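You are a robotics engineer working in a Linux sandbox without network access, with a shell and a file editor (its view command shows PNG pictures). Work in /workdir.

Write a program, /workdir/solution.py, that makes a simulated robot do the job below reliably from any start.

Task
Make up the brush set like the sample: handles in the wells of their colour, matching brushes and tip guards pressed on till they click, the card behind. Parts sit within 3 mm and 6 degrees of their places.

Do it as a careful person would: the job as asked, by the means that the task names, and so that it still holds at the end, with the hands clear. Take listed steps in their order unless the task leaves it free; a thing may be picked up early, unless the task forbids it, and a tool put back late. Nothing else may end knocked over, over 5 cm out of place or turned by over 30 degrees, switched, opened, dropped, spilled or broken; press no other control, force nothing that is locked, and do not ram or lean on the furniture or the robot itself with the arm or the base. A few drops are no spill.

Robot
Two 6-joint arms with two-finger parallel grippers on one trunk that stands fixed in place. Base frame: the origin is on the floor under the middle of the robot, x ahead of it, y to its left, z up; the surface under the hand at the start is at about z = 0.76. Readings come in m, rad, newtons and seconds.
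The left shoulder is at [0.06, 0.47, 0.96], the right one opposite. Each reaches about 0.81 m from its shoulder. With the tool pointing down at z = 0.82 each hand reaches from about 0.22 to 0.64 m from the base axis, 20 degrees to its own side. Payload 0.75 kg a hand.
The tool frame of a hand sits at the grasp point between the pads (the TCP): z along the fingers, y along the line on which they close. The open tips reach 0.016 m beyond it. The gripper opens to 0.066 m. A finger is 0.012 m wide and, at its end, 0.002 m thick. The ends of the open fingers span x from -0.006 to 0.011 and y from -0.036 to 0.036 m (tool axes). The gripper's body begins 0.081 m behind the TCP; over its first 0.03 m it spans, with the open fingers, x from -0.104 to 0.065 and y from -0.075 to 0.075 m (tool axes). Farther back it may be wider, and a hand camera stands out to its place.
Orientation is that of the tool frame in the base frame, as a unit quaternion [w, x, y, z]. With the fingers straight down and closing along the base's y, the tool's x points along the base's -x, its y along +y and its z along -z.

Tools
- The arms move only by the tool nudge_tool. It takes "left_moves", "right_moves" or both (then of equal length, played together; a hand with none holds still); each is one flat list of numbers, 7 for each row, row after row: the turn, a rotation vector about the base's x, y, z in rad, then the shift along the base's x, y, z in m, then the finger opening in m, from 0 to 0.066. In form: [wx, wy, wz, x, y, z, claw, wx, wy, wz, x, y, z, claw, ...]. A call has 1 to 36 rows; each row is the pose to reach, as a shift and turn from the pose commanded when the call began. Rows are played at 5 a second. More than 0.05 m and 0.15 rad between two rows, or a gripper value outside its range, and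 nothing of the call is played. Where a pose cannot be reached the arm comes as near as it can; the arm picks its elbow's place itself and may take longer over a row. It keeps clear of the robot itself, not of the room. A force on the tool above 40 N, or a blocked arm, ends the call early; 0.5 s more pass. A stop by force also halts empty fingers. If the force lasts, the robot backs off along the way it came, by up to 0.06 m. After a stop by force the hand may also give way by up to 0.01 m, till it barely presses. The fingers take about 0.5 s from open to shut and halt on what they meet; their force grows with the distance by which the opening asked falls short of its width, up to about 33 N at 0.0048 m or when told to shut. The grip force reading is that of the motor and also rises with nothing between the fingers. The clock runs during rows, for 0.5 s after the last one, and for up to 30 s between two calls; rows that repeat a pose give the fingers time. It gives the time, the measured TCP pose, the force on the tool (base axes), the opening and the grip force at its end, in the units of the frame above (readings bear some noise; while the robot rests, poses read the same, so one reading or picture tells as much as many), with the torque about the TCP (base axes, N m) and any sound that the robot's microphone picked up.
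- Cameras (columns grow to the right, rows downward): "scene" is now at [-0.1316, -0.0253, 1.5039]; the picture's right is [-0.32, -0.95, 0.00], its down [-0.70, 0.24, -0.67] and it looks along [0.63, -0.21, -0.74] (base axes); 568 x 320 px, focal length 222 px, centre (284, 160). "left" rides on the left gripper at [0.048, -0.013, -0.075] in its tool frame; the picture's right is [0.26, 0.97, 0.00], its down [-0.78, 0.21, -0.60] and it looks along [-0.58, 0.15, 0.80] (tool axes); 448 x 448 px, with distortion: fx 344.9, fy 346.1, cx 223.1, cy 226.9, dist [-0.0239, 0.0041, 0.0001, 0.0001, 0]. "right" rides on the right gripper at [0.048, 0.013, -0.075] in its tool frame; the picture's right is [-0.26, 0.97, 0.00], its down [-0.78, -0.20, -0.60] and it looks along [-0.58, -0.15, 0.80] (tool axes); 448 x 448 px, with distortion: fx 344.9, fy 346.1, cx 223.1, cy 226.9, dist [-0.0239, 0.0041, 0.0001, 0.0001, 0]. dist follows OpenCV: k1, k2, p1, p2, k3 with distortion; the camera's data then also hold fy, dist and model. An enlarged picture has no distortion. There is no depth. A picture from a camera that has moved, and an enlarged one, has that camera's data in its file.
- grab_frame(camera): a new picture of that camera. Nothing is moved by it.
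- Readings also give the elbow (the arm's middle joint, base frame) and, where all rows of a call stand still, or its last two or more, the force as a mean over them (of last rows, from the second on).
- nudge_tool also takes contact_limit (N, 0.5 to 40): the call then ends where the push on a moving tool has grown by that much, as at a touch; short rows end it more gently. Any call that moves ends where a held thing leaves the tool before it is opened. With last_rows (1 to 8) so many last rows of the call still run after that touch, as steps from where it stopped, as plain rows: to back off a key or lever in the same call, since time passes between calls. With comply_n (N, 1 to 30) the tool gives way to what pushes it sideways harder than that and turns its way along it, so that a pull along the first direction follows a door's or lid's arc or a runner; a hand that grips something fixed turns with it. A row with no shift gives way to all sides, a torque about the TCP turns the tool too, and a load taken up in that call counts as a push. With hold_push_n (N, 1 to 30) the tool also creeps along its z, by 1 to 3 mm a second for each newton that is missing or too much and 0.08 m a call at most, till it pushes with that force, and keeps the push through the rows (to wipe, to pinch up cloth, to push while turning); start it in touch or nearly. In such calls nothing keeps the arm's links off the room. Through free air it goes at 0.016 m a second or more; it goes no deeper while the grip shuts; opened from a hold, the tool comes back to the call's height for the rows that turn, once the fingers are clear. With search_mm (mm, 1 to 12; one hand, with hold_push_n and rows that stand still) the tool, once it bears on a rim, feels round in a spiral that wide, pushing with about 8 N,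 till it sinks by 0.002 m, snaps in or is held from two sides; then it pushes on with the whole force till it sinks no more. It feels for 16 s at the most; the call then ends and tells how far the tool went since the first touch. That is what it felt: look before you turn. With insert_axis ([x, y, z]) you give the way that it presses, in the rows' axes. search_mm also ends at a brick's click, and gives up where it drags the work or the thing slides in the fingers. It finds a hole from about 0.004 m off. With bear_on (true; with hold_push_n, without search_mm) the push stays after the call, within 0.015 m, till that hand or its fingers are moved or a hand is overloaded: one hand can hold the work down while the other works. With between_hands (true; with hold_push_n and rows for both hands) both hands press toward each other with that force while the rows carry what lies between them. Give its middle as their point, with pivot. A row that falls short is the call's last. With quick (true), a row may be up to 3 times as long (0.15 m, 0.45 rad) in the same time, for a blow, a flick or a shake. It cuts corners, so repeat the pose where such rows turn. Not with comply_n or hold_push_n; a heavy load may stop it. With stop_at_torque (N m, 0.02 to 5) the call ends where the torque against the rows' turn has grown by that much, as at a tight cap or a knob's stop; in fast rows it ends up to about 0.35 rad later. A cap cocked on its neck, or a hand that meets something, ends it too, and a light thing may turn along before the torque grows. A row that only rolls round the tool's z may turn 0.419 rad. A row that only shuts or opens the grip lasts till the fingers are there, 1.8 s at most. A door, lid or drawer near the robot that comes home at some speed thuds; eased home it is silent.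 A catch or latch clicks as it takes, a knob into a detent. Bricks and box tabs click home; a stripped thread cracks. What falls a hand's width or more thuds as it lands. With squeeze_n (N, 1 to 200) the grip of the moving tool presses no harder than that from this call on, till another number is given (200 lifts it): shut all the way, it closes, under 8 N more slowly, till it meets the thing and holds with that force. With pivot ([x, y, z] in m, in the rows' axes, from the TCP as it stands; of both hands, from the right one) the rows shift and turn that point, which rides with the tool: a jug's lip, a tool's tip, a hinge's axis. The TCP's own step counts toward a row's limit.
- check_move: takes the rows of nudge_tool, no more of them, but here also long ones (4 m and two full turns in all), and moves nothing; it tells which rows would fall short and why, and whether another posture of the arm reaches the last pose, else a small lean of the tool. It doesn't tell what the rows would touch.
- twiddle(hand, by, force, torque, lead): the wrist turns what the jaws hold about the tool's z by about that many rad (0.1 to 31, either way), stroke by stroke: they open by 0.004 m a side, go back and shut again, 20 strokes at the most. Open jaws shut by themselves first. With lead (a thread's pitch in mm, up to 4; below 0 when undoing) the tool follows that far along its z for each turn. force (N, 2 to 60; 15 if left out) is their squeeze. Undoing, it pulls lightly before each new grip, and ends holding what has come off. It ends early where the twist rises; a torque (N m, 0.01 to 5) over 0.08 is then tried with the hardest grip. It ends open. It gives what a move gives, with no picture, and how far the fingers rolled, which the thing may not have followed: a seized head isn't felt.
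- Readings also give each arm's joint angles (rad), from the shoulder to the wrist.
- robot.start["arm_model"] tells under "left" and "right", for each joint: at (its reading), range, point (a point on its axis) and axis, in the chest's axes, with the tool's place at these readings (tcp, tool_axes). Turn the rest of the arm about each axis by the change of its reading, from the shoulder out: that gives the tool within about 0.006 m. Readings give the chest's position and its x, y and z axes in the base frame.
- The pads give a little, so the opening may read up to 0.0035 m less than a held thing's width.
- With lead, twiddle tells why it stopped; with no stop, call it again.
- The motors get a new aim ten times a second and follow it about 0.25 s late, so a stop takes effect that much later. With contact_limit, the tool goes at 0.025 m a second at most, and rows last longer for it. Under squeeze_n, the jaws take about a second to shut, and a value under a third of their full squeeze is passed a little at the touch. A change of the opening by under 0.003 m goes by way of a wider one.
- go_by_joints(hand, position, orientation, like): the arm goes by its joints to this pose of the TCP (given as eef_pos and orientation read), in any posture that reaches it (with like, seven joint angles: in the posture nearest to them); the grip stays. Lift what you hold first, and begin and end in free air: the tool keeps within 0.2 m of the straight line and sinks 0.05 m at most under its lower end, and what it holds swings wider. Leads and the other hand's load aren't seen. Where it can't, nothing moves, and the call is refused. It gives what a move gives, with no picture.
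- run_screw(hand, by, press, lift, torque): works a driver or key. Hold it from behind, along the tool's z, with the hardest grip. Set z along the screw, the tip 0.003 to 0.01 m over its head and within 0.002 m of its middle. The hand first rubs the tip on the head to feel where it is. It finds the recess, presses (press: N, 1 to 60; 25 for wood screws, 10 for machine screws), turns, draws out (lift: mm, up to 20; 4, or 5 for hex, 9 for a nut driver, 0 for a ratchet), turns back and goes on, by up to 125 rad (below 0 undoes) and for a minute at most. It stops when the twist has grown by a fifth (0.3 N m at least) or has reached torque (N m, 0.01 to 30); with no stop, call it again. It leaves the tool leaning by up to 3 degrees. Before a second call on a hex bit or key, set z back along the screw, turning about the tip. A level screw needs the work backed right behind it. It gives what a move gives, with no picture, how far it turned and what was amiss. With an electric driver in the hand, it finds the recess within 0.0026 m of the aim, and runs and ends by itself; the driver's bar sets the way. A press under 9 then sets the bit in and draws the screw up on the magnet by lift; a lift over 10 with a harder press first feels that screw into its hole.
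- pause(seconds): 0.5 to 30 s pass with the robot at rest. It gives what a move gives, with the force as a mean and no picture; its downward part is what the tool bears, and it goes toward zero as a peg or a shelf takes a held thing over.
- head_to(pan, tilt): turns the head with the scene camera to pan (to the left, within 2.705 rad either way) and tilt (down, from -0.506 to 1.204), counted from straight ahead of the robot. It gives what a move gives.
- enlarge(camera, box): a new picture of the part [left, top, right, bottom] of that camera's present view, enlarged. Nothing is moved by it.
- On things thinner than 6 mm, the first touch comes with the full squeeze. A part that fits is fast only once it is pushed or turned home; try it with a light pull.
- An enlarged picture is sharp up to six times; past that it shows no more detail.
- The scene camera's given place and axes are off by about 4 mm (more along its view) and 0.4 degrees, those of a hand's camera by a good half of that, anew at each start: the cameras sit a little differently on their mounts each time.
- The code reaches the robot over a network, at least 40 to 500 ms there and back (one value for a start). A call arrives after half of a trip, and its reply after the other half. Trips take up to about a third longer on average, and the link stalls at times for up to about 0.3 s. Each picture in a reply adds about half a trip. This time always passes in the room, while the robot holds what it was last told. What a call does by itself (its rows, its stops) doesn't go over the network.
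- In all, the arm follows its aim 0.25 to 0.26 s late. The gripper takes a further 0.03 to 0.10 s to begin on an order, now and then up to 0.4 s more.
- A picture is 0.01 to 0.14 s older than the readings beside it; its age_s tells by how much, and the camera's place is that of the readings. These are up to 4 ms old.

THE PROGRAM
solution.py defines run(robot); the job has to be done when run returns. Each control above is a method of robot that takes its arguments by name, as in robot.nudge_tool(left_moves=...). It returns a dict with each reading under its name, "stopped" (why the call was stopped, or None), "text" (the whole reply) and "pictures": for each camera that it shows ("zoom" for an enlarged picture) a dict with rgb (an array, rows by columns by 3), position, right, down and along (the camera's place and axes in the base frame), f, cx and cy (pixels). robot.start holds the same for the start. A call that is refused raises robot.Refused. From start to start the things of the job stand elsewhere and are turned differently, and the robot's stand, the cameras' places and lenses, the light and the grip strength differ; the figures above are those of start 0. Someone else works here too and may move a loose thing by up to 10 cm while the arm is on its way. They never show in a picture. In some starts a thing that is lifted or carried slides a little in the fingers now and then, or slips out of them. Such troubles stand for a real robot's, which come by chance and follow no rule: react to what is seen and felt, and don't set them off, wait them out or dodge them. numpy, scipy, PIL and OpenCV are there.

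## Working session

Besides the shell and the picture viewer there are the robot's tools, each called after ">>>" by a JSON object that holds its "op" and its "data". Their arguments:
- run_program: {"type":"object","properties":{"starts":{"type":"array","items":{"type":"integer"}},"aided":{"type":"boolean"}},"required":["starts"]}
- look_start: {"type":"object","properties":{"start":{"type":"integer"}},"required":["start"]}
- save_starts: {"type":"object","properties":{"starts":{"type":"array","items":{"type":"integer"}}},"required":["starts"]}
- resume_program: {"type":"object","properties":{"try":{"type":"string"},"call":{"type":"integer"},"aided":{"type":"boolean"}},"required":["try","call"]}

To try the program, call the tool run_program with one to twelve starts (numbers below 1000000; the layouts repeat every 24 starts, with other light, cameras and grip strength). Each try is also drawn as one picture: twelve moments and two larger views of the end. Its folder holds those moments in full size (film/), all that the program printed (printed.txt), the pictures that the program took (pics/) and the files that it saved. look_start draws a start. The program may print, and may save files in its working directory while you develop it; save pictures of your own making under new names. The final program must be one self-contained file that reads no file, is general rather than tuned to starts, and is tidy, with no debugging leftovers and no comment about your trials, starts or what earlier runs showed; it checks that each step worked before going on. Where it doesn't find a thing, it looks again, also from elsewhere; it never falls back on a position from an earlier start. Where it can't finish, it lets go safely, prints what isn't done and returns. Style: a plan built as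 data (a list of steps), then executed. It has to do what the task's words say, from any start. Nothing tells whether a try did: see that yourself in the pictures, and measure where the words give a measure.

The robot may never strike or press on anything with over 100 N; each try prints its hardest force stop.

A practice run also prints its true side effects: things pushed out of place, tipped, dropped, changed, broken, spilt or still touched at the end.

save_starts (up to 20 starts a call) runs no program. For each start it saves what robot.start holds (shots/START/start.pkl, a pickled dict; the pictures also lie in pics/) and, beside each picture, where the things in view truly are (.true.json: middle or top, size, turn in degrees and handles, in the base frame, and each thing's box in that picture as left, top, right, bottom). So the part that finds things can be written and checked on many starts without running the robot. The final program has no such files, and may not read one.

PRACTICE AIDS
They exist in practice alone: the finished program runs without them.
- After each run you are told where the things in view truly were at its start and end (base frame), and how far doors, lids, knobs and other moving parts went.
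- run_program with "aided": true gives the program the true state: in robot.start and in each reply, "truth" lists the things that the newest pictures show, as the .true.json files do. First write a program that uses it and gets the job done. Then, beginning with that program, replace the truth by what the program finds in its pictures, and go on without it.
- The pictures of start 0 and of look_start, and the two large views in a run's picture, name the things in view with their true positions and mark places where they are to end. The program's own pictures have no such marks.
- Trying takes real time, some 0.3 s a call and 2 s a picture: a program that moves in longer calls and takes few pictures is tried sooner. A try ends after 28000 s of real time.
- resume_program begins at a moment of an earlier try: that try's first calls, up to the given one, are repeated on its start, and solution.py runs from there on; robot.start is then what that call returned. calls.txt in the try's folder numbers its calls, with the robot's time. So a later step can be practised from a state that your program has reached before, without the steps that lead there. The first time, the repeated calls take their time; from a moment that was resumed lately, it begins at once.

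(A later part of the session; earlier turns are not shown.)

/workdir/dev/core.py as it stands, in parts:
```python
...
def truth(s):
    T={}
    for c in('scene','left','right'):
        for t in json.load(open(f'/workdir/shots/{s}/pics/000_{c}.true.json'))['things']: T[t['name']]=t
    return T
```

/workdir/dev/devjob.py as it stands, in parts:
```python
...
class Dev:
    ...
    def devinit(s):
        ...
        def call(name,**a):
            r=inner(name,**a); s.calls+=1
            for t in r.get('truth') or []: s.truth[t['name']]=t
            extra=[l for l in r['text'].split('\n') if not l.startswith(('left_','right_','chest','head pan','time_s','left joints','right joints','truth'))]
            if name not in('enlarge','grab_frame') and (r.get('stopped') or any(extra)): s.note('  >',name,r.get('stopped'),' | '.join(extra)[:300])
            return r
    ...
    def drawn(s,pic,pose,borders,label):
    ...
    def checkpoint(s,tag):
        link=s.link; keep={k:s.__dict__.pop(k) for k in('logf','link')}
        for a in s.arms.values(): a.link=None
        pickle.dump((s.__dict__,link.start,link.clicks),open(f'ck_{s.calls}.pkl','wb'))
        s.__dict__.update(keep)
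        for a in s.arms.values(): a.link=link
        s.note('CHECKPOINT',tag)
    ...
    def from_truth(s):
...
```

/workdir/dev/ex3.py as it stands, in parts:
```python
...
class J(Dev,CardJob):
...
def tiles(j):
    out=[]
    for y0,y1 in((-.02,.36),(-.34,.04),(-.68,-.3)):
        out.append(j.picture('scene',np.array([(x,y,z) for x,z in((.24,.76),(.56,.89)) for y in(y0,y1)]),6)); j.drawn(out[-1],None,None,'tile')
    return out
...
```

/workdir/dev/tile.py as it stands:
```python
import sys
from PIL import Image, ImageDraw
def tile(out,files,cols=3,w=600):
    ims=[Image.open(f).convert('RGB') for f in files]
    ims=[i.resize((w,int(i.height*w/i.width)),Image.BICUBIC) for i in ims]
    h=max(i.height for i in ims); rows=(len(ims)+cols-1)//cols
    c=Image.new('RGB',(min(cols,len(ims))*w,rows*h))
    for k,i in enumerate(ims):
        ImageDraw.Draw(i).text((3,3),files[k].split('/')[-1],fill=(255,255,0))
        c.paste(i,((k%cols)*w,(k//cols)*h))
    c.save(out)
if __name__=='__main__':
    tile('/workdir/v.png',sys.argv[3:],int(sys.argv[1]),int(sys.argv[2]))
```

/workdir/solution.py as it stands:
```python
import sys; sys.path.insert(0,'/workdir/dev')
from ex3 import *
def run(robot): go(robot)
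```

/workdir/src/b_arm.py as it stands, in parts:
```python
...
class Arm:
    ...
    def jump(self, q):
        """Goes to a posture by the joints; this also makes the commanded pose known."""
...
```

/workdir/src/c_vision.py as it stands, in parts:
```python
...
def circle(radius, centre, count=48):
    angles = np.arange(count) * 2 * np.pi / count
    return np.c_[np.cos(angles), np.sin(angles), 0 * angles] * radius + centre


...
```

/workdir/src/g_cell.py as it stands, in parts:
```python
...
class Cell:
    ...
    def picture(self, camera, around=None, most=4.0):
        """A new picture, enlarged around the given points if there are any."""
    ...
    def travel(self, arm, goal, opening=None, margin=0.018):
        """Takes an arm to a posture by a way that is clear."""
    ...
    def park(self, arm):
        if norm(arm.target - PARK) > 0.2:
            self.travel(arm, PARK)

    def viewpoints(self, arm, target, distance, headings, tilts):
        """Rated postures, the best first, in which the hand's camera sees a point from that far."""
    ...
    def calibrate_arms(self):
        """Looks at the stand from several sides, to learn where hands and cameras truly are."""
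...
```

View /workdir/runs/015_start5/film.png

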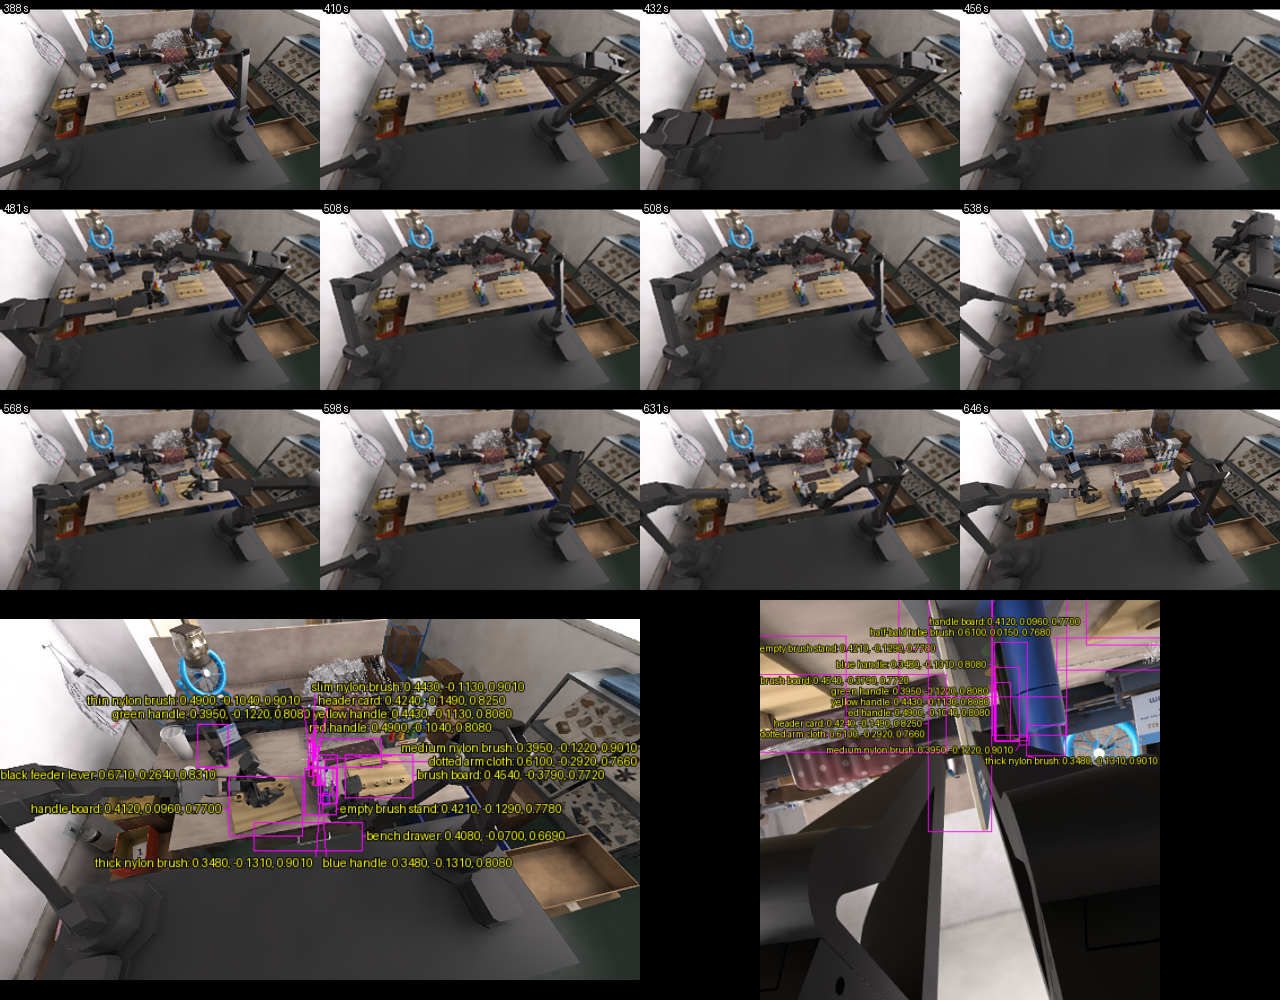

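```bash
cd /workdir; ls runs/015_start5/fits | tail -26 | tr '\n' ' '; python3 - <<'EOF'
import glob,subprocess
f=sorted(glob.glob('/workdir/runs/015_start5/fits/*.jpg'))[-24:-3]
print(f[0])
subprocess.run(['python3','dev/tile.py','4','420']+f[:12]+f[-4:])
EOF
```

```text
047.jpg 048.jpg 049.jpg 050.jpg 051.jpg 052.jpg 053.jpg 054.jpg 055.jpg 056.jpg 057.jpg 058.jpg 059.jpg 060.jpg 061.jpg 062.jpg 063.jpg 064.jpg 065.jpg 066.jpg 067.jpg 068.jpg 069.jpg 070.jpg 071.jpg 072.jpg /workdir/runs/015_start5/fits/049.jpg
```

View /workdir/v.png

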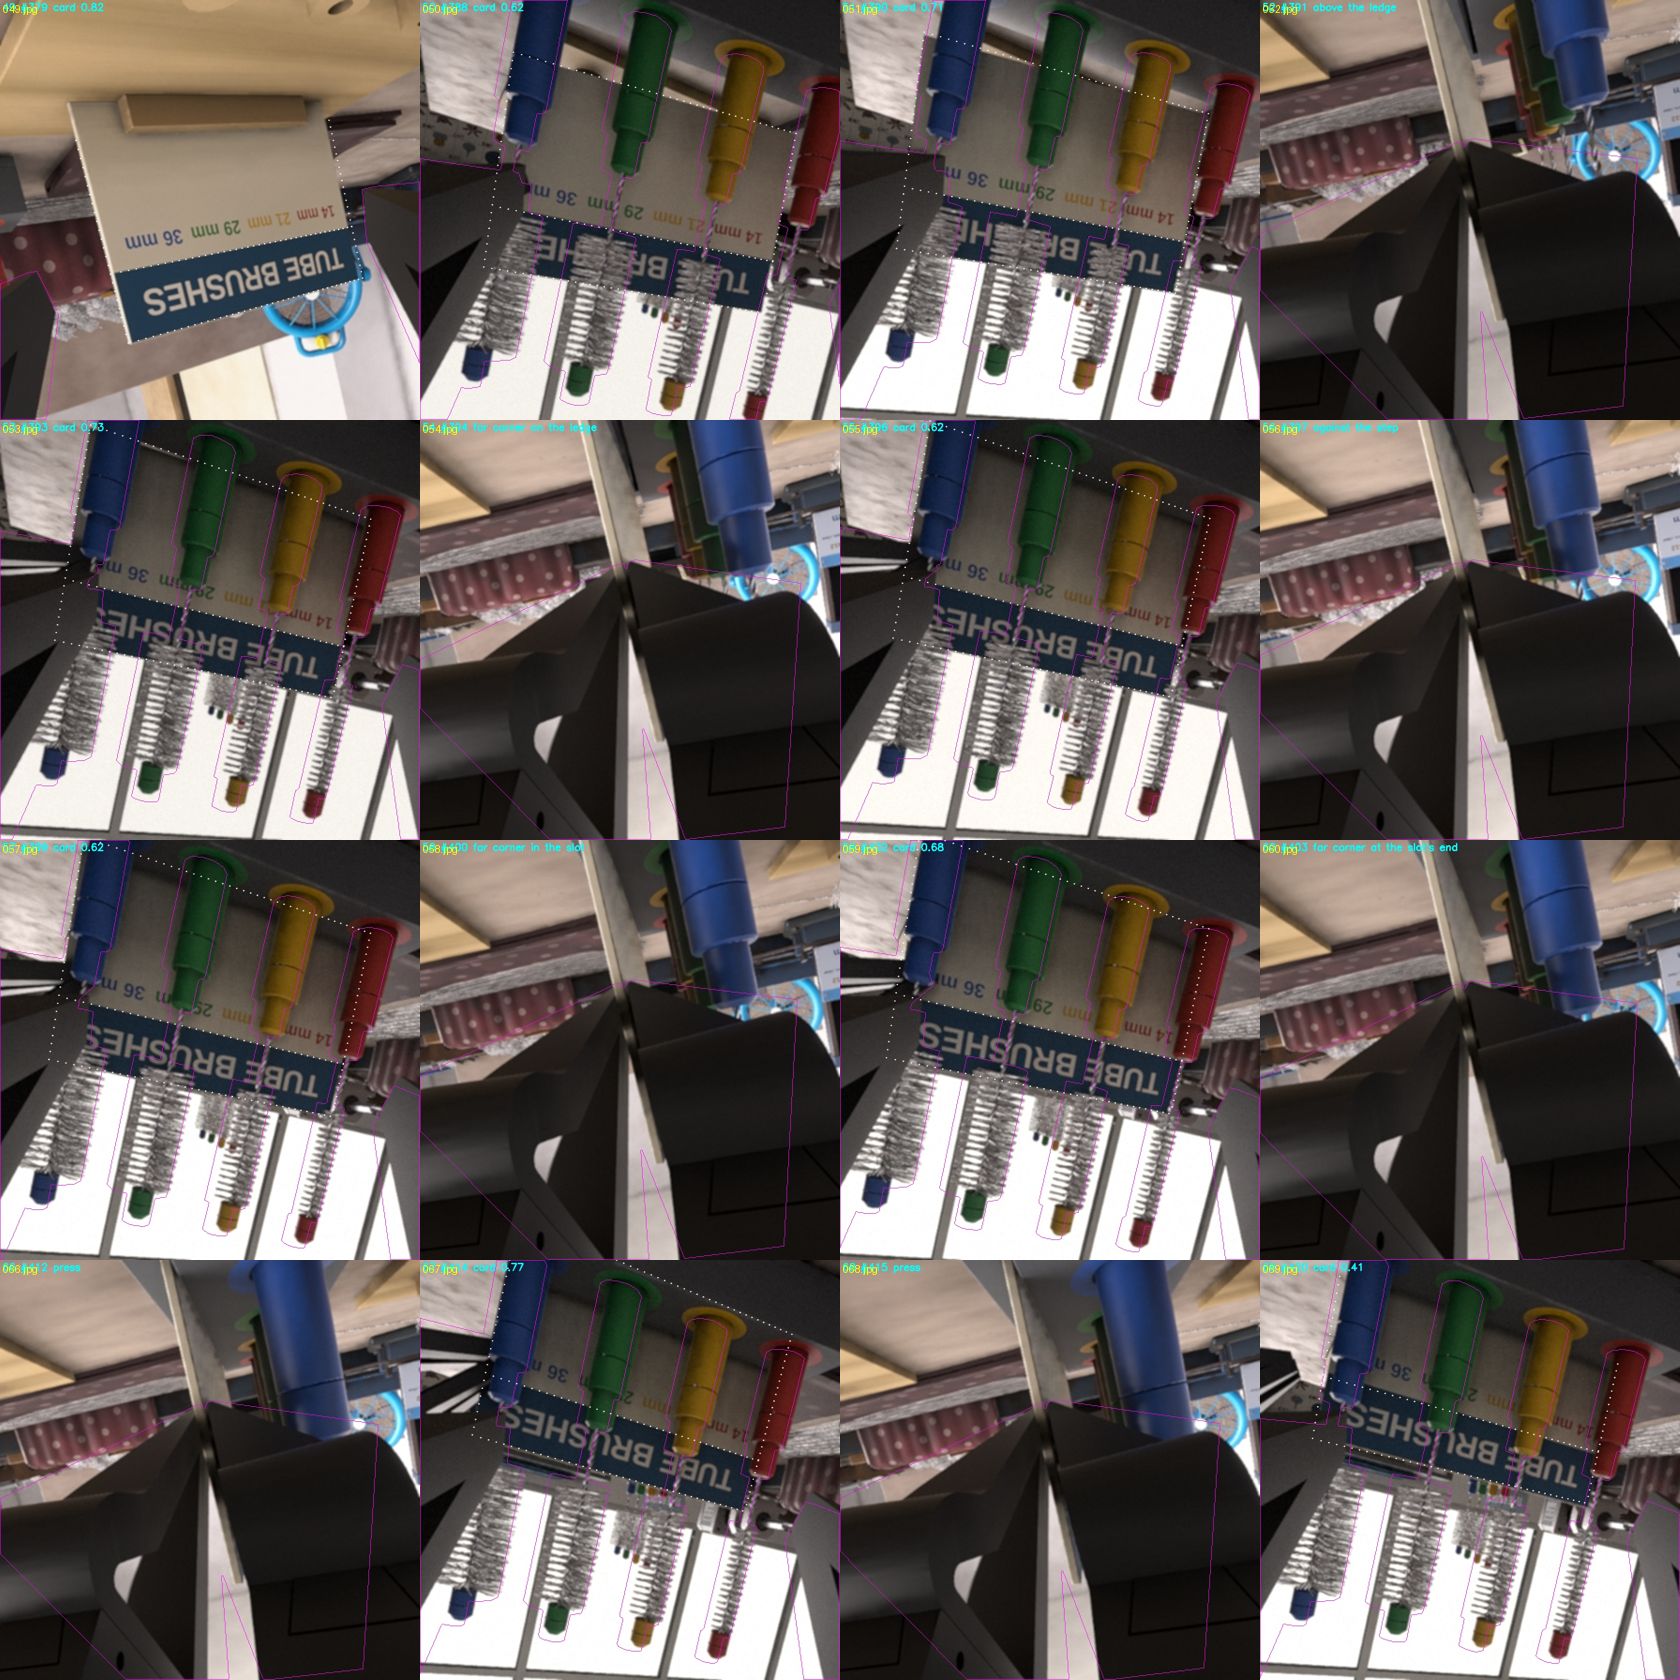

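```bash
cd /workdir
cat > dev/ex4.py <<'EOF'
from ex3 import *
def go(robot):
    j=J(robot); j.devinit(); R,L=j.arms['right'],j.arms['left']
    R.jump(PARK); L.jump(PARK); j.link.call('head_to',pan=-0.2,tilt=0.95)
    j.drawn(j.picture('scene'),None,None,'scene'); tiles(j); pickle.dump(j.truth,open('truth.pkl','wb'))
    t=j.truth['thick nylon brush']
    if t['centre'][2]<.82:
        j.drawn(j.picture('scene',np.array(t['centre'])+circle(.09,(0,0,0),8),6),None,None,'lying')
        j.from_truth(); j.calibrate_arms()
        for h,tl in(((0,),(0,10)),((-40,),(30,)),((40,),(30,))):
            for _,q in j.viewpoints(R,np.array(t['centre']),.25,h,tl)[:1]:
                j.travel(R,q,FULL_OPEN,.04); j.drawn(j.picture('right'),None,None,'lying')
        j.park(R); j.checkpoint('cal')
EOF
sed -i 's/ex3/ex4/' solution.py
```

```text
(no output)
```

>>> {"op": "run_program", "data": {"starts": [13,17,4,11], "aided": true}}

```text
start 13: the program ran to its end; ended at 56 s after 30 calls; force stops 0; side effects: none; picture: runs/016_start13/film.png
truly, at the start (base frame, m): empty brush stand middle [0.364, -0.129, 0.778], turned -91.0 degrees; red handle middle [0.502, 0.085, 0.809], turned -89.0 degrees; yellow handle middle [0.5, 0.193, 0.809], turned -89.0 degrees; green handle middle [0.504, 0.031, 0.809], turned -89.0 degrees; blue handle middle [0.501, 0.139, 0.809], turned -89.0 degrees; header card middle [0.485, -0.406, 0.826], turned -84.0 degrees; thin nylon brush middle [0.373, -0.392, 0.837], turned -84.0 degrees; red tip guard middle [0.399, 0.037, 0.777], turned 12.0 degrees; slim nylon brush middle [0.385, -0.499, 0.837], turned -84.0 degrees; yellow tip guard middle [0.406, 0.137, 0.777], turned -89.0 degrees; medium nylon brush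 middle [0.367, -0.338, 0.837], turned -84.0 degrees; thick nylon brush middle [0.303, -0.497, 0.777], turned 110.0 degrees; blue tip guard middle [0.407, 0.083, 0.777], turned -89.0 degrees; brush board middle [0.426, -0.413, 0.772], turned -84.0 degrees; handle board middle [0.457, 0.111, 0.77], turned -89.0 degrees; dotted arm cloth middle [0.61, -0.292, 0.766], its own corners [[0.547, -0.159, 0.763], [0.575, -0.431, 0.763], [0.58, -0.432, 0.769], [0.553, -0.161, 0.769]], 53% lying open
truly, at the end (base frame, m): empty brush stand middle [0.364, -0.129, 0.778], turned -91.0 degrees; red handle middle [0.502, 0.085, 0.809], turned -89.0 degrees; yellow handle middle [0.5, 0.193, 0.809], turned -89.0 degrees; green handle middle [0.504, 0.031, 0.809], turned -89.0 degrees; blue handle middle [0.501, 0.139, 0.809], turned -89.0 degrees; header card middle [0.485, -0.406, 0.826], turned -84.0 degrees; thin nylon brush middle [0.373, -0.392, 0.837], turned -84.0 degrees; red tip guard middle [0.399, 0.037, 0.777], turned 12.0 degrees; slim nylon brush middle [0.385, -0.499, 0.837], turned -84.0 degrees; medium nylon brush middle [0.367, -0.338, 0.837], turned -84.0 degrees; thick nylon brush middle [0.303, -0.497, 0.777], turned 110.0 degrees; brush board middle [0.426, -0.413, 0.772], turned -84.0 degrees
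truly, parts that move: bench drawer slides from 0 (shut) to 250 (open) mm: 0 at the start, 0 to 0 on the way, 0 at the end

start 17: the program ran to its end; ended at 62 s after 32 calls; force stops 0; side effects: none; picture: runs/016_start17/film.png
truly, at the start (base frame, m): empty brush stand middle [0.479, -0.146, 0.778], turned -93.0 degrees; red handle middle [0.468, 0.144, 0.809], turned -81.0 degrees; yellow handle middle [0.452, 0.251, 0.809], turned -81.0 degrees; green handle middle [0.467, 0.118, 0.809], turned -55.0 degrees; blue handle middle [0.46, 0.197, 0.809], turned -81.0 degrees; header card middle [0.491, -0.438, 0.826], turned -99.0 degrees; thin nylon brush middle [0.387, -0.394, 0.837], turned -99.0 degrees; red tip guard middle [0.382, 0.077, 0.777], turned -81.0 degrees; slim nylon brush middle [0.37, -0.501, 0.837], turned -99.0 degrees; yellow tip guard middle [0.352, 0.164, 0.777], turned -59.0 degrees; medium nylon brush middle [0.395, -0.341, 0.837], turned -99.0 degrees; green tip guard middle [0.358, 0.237, 0.777], turned -81.0 degrees; thick nylon brush middle [0.397, -0.53, 0.787], turned 167.0 degrees; blue tip guard middle [0.374, 0.13, 0.777], turned -81.0 degrees; handle board middle [0.42, 0.164, 0.77], turned -81.0 degrees; half-bald tube brush middle [0.61, 0.015, 0.768], turned -90.0 degrees
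truly, at the end (base frame, m): empty brush stand middle [0.479, -0.146, 0.778], turned -93.0 degrees; red handle middle [0.468, 0.144, 0.809], turned -81.0 degrees; yellow handle middle [0.452, 0.251, 0.809], turned -81.0 degrees; green handle middle [0.467, 0.118, 0.809], turned -55.0 degrees; blue handle middle [0.46, 0.197, 0.809], turned -81.0 degrees; header card middle [0.491, -0.438, 0.826], turned -99.0 degrees; thin nylon brush middle [0.387, -0.394, 0.837], turned -99.0 degrees; slim nylon brush middle [0.37, -0.501, 0.837], turned -99.0 degrees; medium nylon brush middle [0.395, -0.341, 0.837], turned -99.0 degrees; thick nylon brush middle [0.397, -0.53, 0.787], turned 167.0 degrees; brush board middle [0.432, -0.428, 0.772], turned -99.0 degrees
truly, parts that move: bench drawer slides from 0 (shut) to 250 (open) mm: 0 at the start, 0 to 0 on the way, 0 at the end; black feeder lever turns from 0 (shut) to 8 (open) degrees: -0 at the start, -0 to -0 on the way, -0 at the end; blue rod lock knob turns from 0 (shut) to 120 (open) degrees: -0 at the start, -0 to -0 on the way, -0 at the end

start 4: the program ran to its end; ended at 6 s after 7 calls; force stops 0; side effects: none; picture: runs/016_start4/film.png
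truly, at the start (base frame, m): empty brush stand middle [0.401, -0.151, 0.778], turned 53.0 degrees; red handle middle [0.505, 0.071, 0.809], turned -88.0 degrees; yellow handle middle [0.502, 0.179, 0.809], turned -88.0 degrees; green handle middle [0.507, 0.017, 0.809], turned -88.0 degrees; blue handle middle [0.503, 0.125, 0.809], turned -88.0 degrees; header card middle [0.47, -0.394, 0.826], turned -92.0 degrees; thin nylon brush middle [0.36, -0.363, 0.837], turned -92.0 degrees; red tip guard middle [0.412, 0.014, 0.777], turned -88.0 degrees; slim nylon brush middle [0.357, -0.471, 0.837], turned -92.0 degrees; yellow tip guard middle [0.4, 0.102, 0.777], turned 95.0 degrees; medium nylon brush middle [0.362, -0.309, 0.837], turned -92.0 degrees; green tip guard middle [0.407, 0.176, 0.777], turned -88.0 degrees; thick nylon brush middle [0.359, -0.417, 0.837], turned -92.0 degrees; blue tip guard middle [0.41, 0.068, 0.777], turned -88.0 degrees; handle board middle [0.459, 0.096, 0.77], turned -88.0 degrees; brush board middle [0.41, -0.392, 0.772], turned -92.0 degrees
truly, at the end (base frame, m): empty brush stand middle [0.401, -0.151, 0.778], turned 53.0 degrees; red handle middle [0.505, 0.071, 0.809], turned -88.0 degrees; yellow handle middle [0.502, 0.179, 0.809], turned -88.0 degrees; green handle middle [0.507, 0.017, 0.809], turned -88.0 degrees; blue handle middle [0.503, 0.125, 0.809], turned -88.0 degrees; header card middle [0.47, -0.394, 0.826], turned -92.0 degrees; thin nylon brush middle [0.36, -0.363, 0.837], turned -92.0 degrees; red tip guard middle [0.412, 0.014, 0.777], turned -88.0 degrees; slim nylon brush middle [0.357, -0.471, 0.837], turned -92.0 degrees; yellow tip guard middle [0.4, 0.102, 0.777], turned 95.0 degrees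; medium nylon brush middle [0.362, -0.309, 0.837], turned -92.0 degrees; green tip guard middle [0.407, 0.176, 0.777], turned -88.0 degrees; thick nylon brush middle [0.359, -0.417, 0.837], turned -92.0 degrees; blue tip guard middle [0.41, 0.068, 0.777], turned -88.0 degrees; brush board middle [0.41, -0.392, 0.772], turned -92.0 degrees
truly, parts that move: bench drawer slides from 0 (shut) to 250 (open) mm: 0 at the start, 0 to 0 on the way, 0 at the end

start 11: the program ran to its end; ended at 8 s after 7 calls; force stops 0; side effects: none; picture: runs/016_start11/film.png
truly, at the start (base frame, m): empty brush stand middle [0.406, -0.126, 0.778], turned 105.0 degrees; red handle middle [0.49, 0.131, 0.809], turned -88.0 degrees; yellow handle middle [0.485, 0.239, 0.809], turned -88.0 degrees; green handle middle [0.492, 0.077, 0.809], turned -88.0 degrees; blue handle middle [0.487, 0.185, 0.809], turned -88.0 degrees; header card middle [0.47, -0.412, 0.826], turned -92.0 degrees; thin nylon brush middle [0.361, -0.381, 0.837], turned -92.0 degrees; red tip guard middle [0.397, 0.073, 0.777], turned -88.0 degrees; slim nylon brush middle [0.357, -0.488, 0.837], turned -92.0 degrees; yellow tip guard middle [0.393, 0.181, 0.777], turned -88.0 degrees; medium nylon brush middle [0.364, -0.327, 0.837], turned -92.0 degrees; thick nylon brush middle [0.359, -0.435, 0.837], turned -92.0 degrees; blue tip guard middle [0.395, 0.127, 0.777], turned -88.0 degrees; brush board middle [0.41, -0.41, 0.772], turned -92.0 degrees; handle board middle [0.444, 0.156, 0.77], turned -88.0 degrees; bench drawer middle [0.408, -0.07, 0.669], slid to 0.0 (shut 0.0, open 0.25)
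truly, at the end (base frame, m): empty brush stand middle [0.406, -0.126, 0.778], turned 105.0 degrees; red handle middle [0.49, 0.131, 0.809], turned -88.0 degrees; yellow handle middle [0.485, 0.239, 0.809], turned -88.0 degrees; green handle middle [0.492, 0.077, 0.809], turned -88.0 degrees; blue handle middle [0.487, 0.185, 0.809], turned -88.0 degrees; header card middle [0.47, -0.412, 0.826], turned -92.0 degrees; thin nylon brush middle [0.361, -0.381, 0.837], turned -92.0 degrees; red tip guard middle [0.397, 0.073, 0.777], turned -88.0 degrees; slim nylon brush middle [0.357, -0.488, 0.837], turned -92.0 degrees; yellow tip guard middle [0.393, 0.181, 0.777], turned -88.0 degrees; medium nylon brush middle [0.364, -0.327, 0.837], turned -92.0 degrees; thick nylon brush middle [0.359, -0.435, 0.837], turned -92.0 degrees; blue tip guard middle [0.395, 0.127, 0.777], turned -88.0 degrees; brush board middle [0.41, -0.41, 0.772], turned -92.0 degrees
truly, parts that move: bench drawer slides from 0 (shut) to 250 (open) mm: 0 at the start, 0 to 0 on the way, 0 at the end
```

```bash
cd /workdir; python3 - <<'EOF'
import glob,subprocess
f=[]
for s in(13,17):
    g=sorted(glob.glob(f'/workdir/runs/016_start{s}/fits/*.jpg')); f+=g[-3:]
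subprocess.run(['python3','dev/tile.py','3','520']+f)
EOF
cp v.png v2.png; python3 dev/tile.py 2 760 runs/016_start13/fits/00[245].jpg runs/016_start17/fits/00[245].jpg
```

```text
(no output)
```

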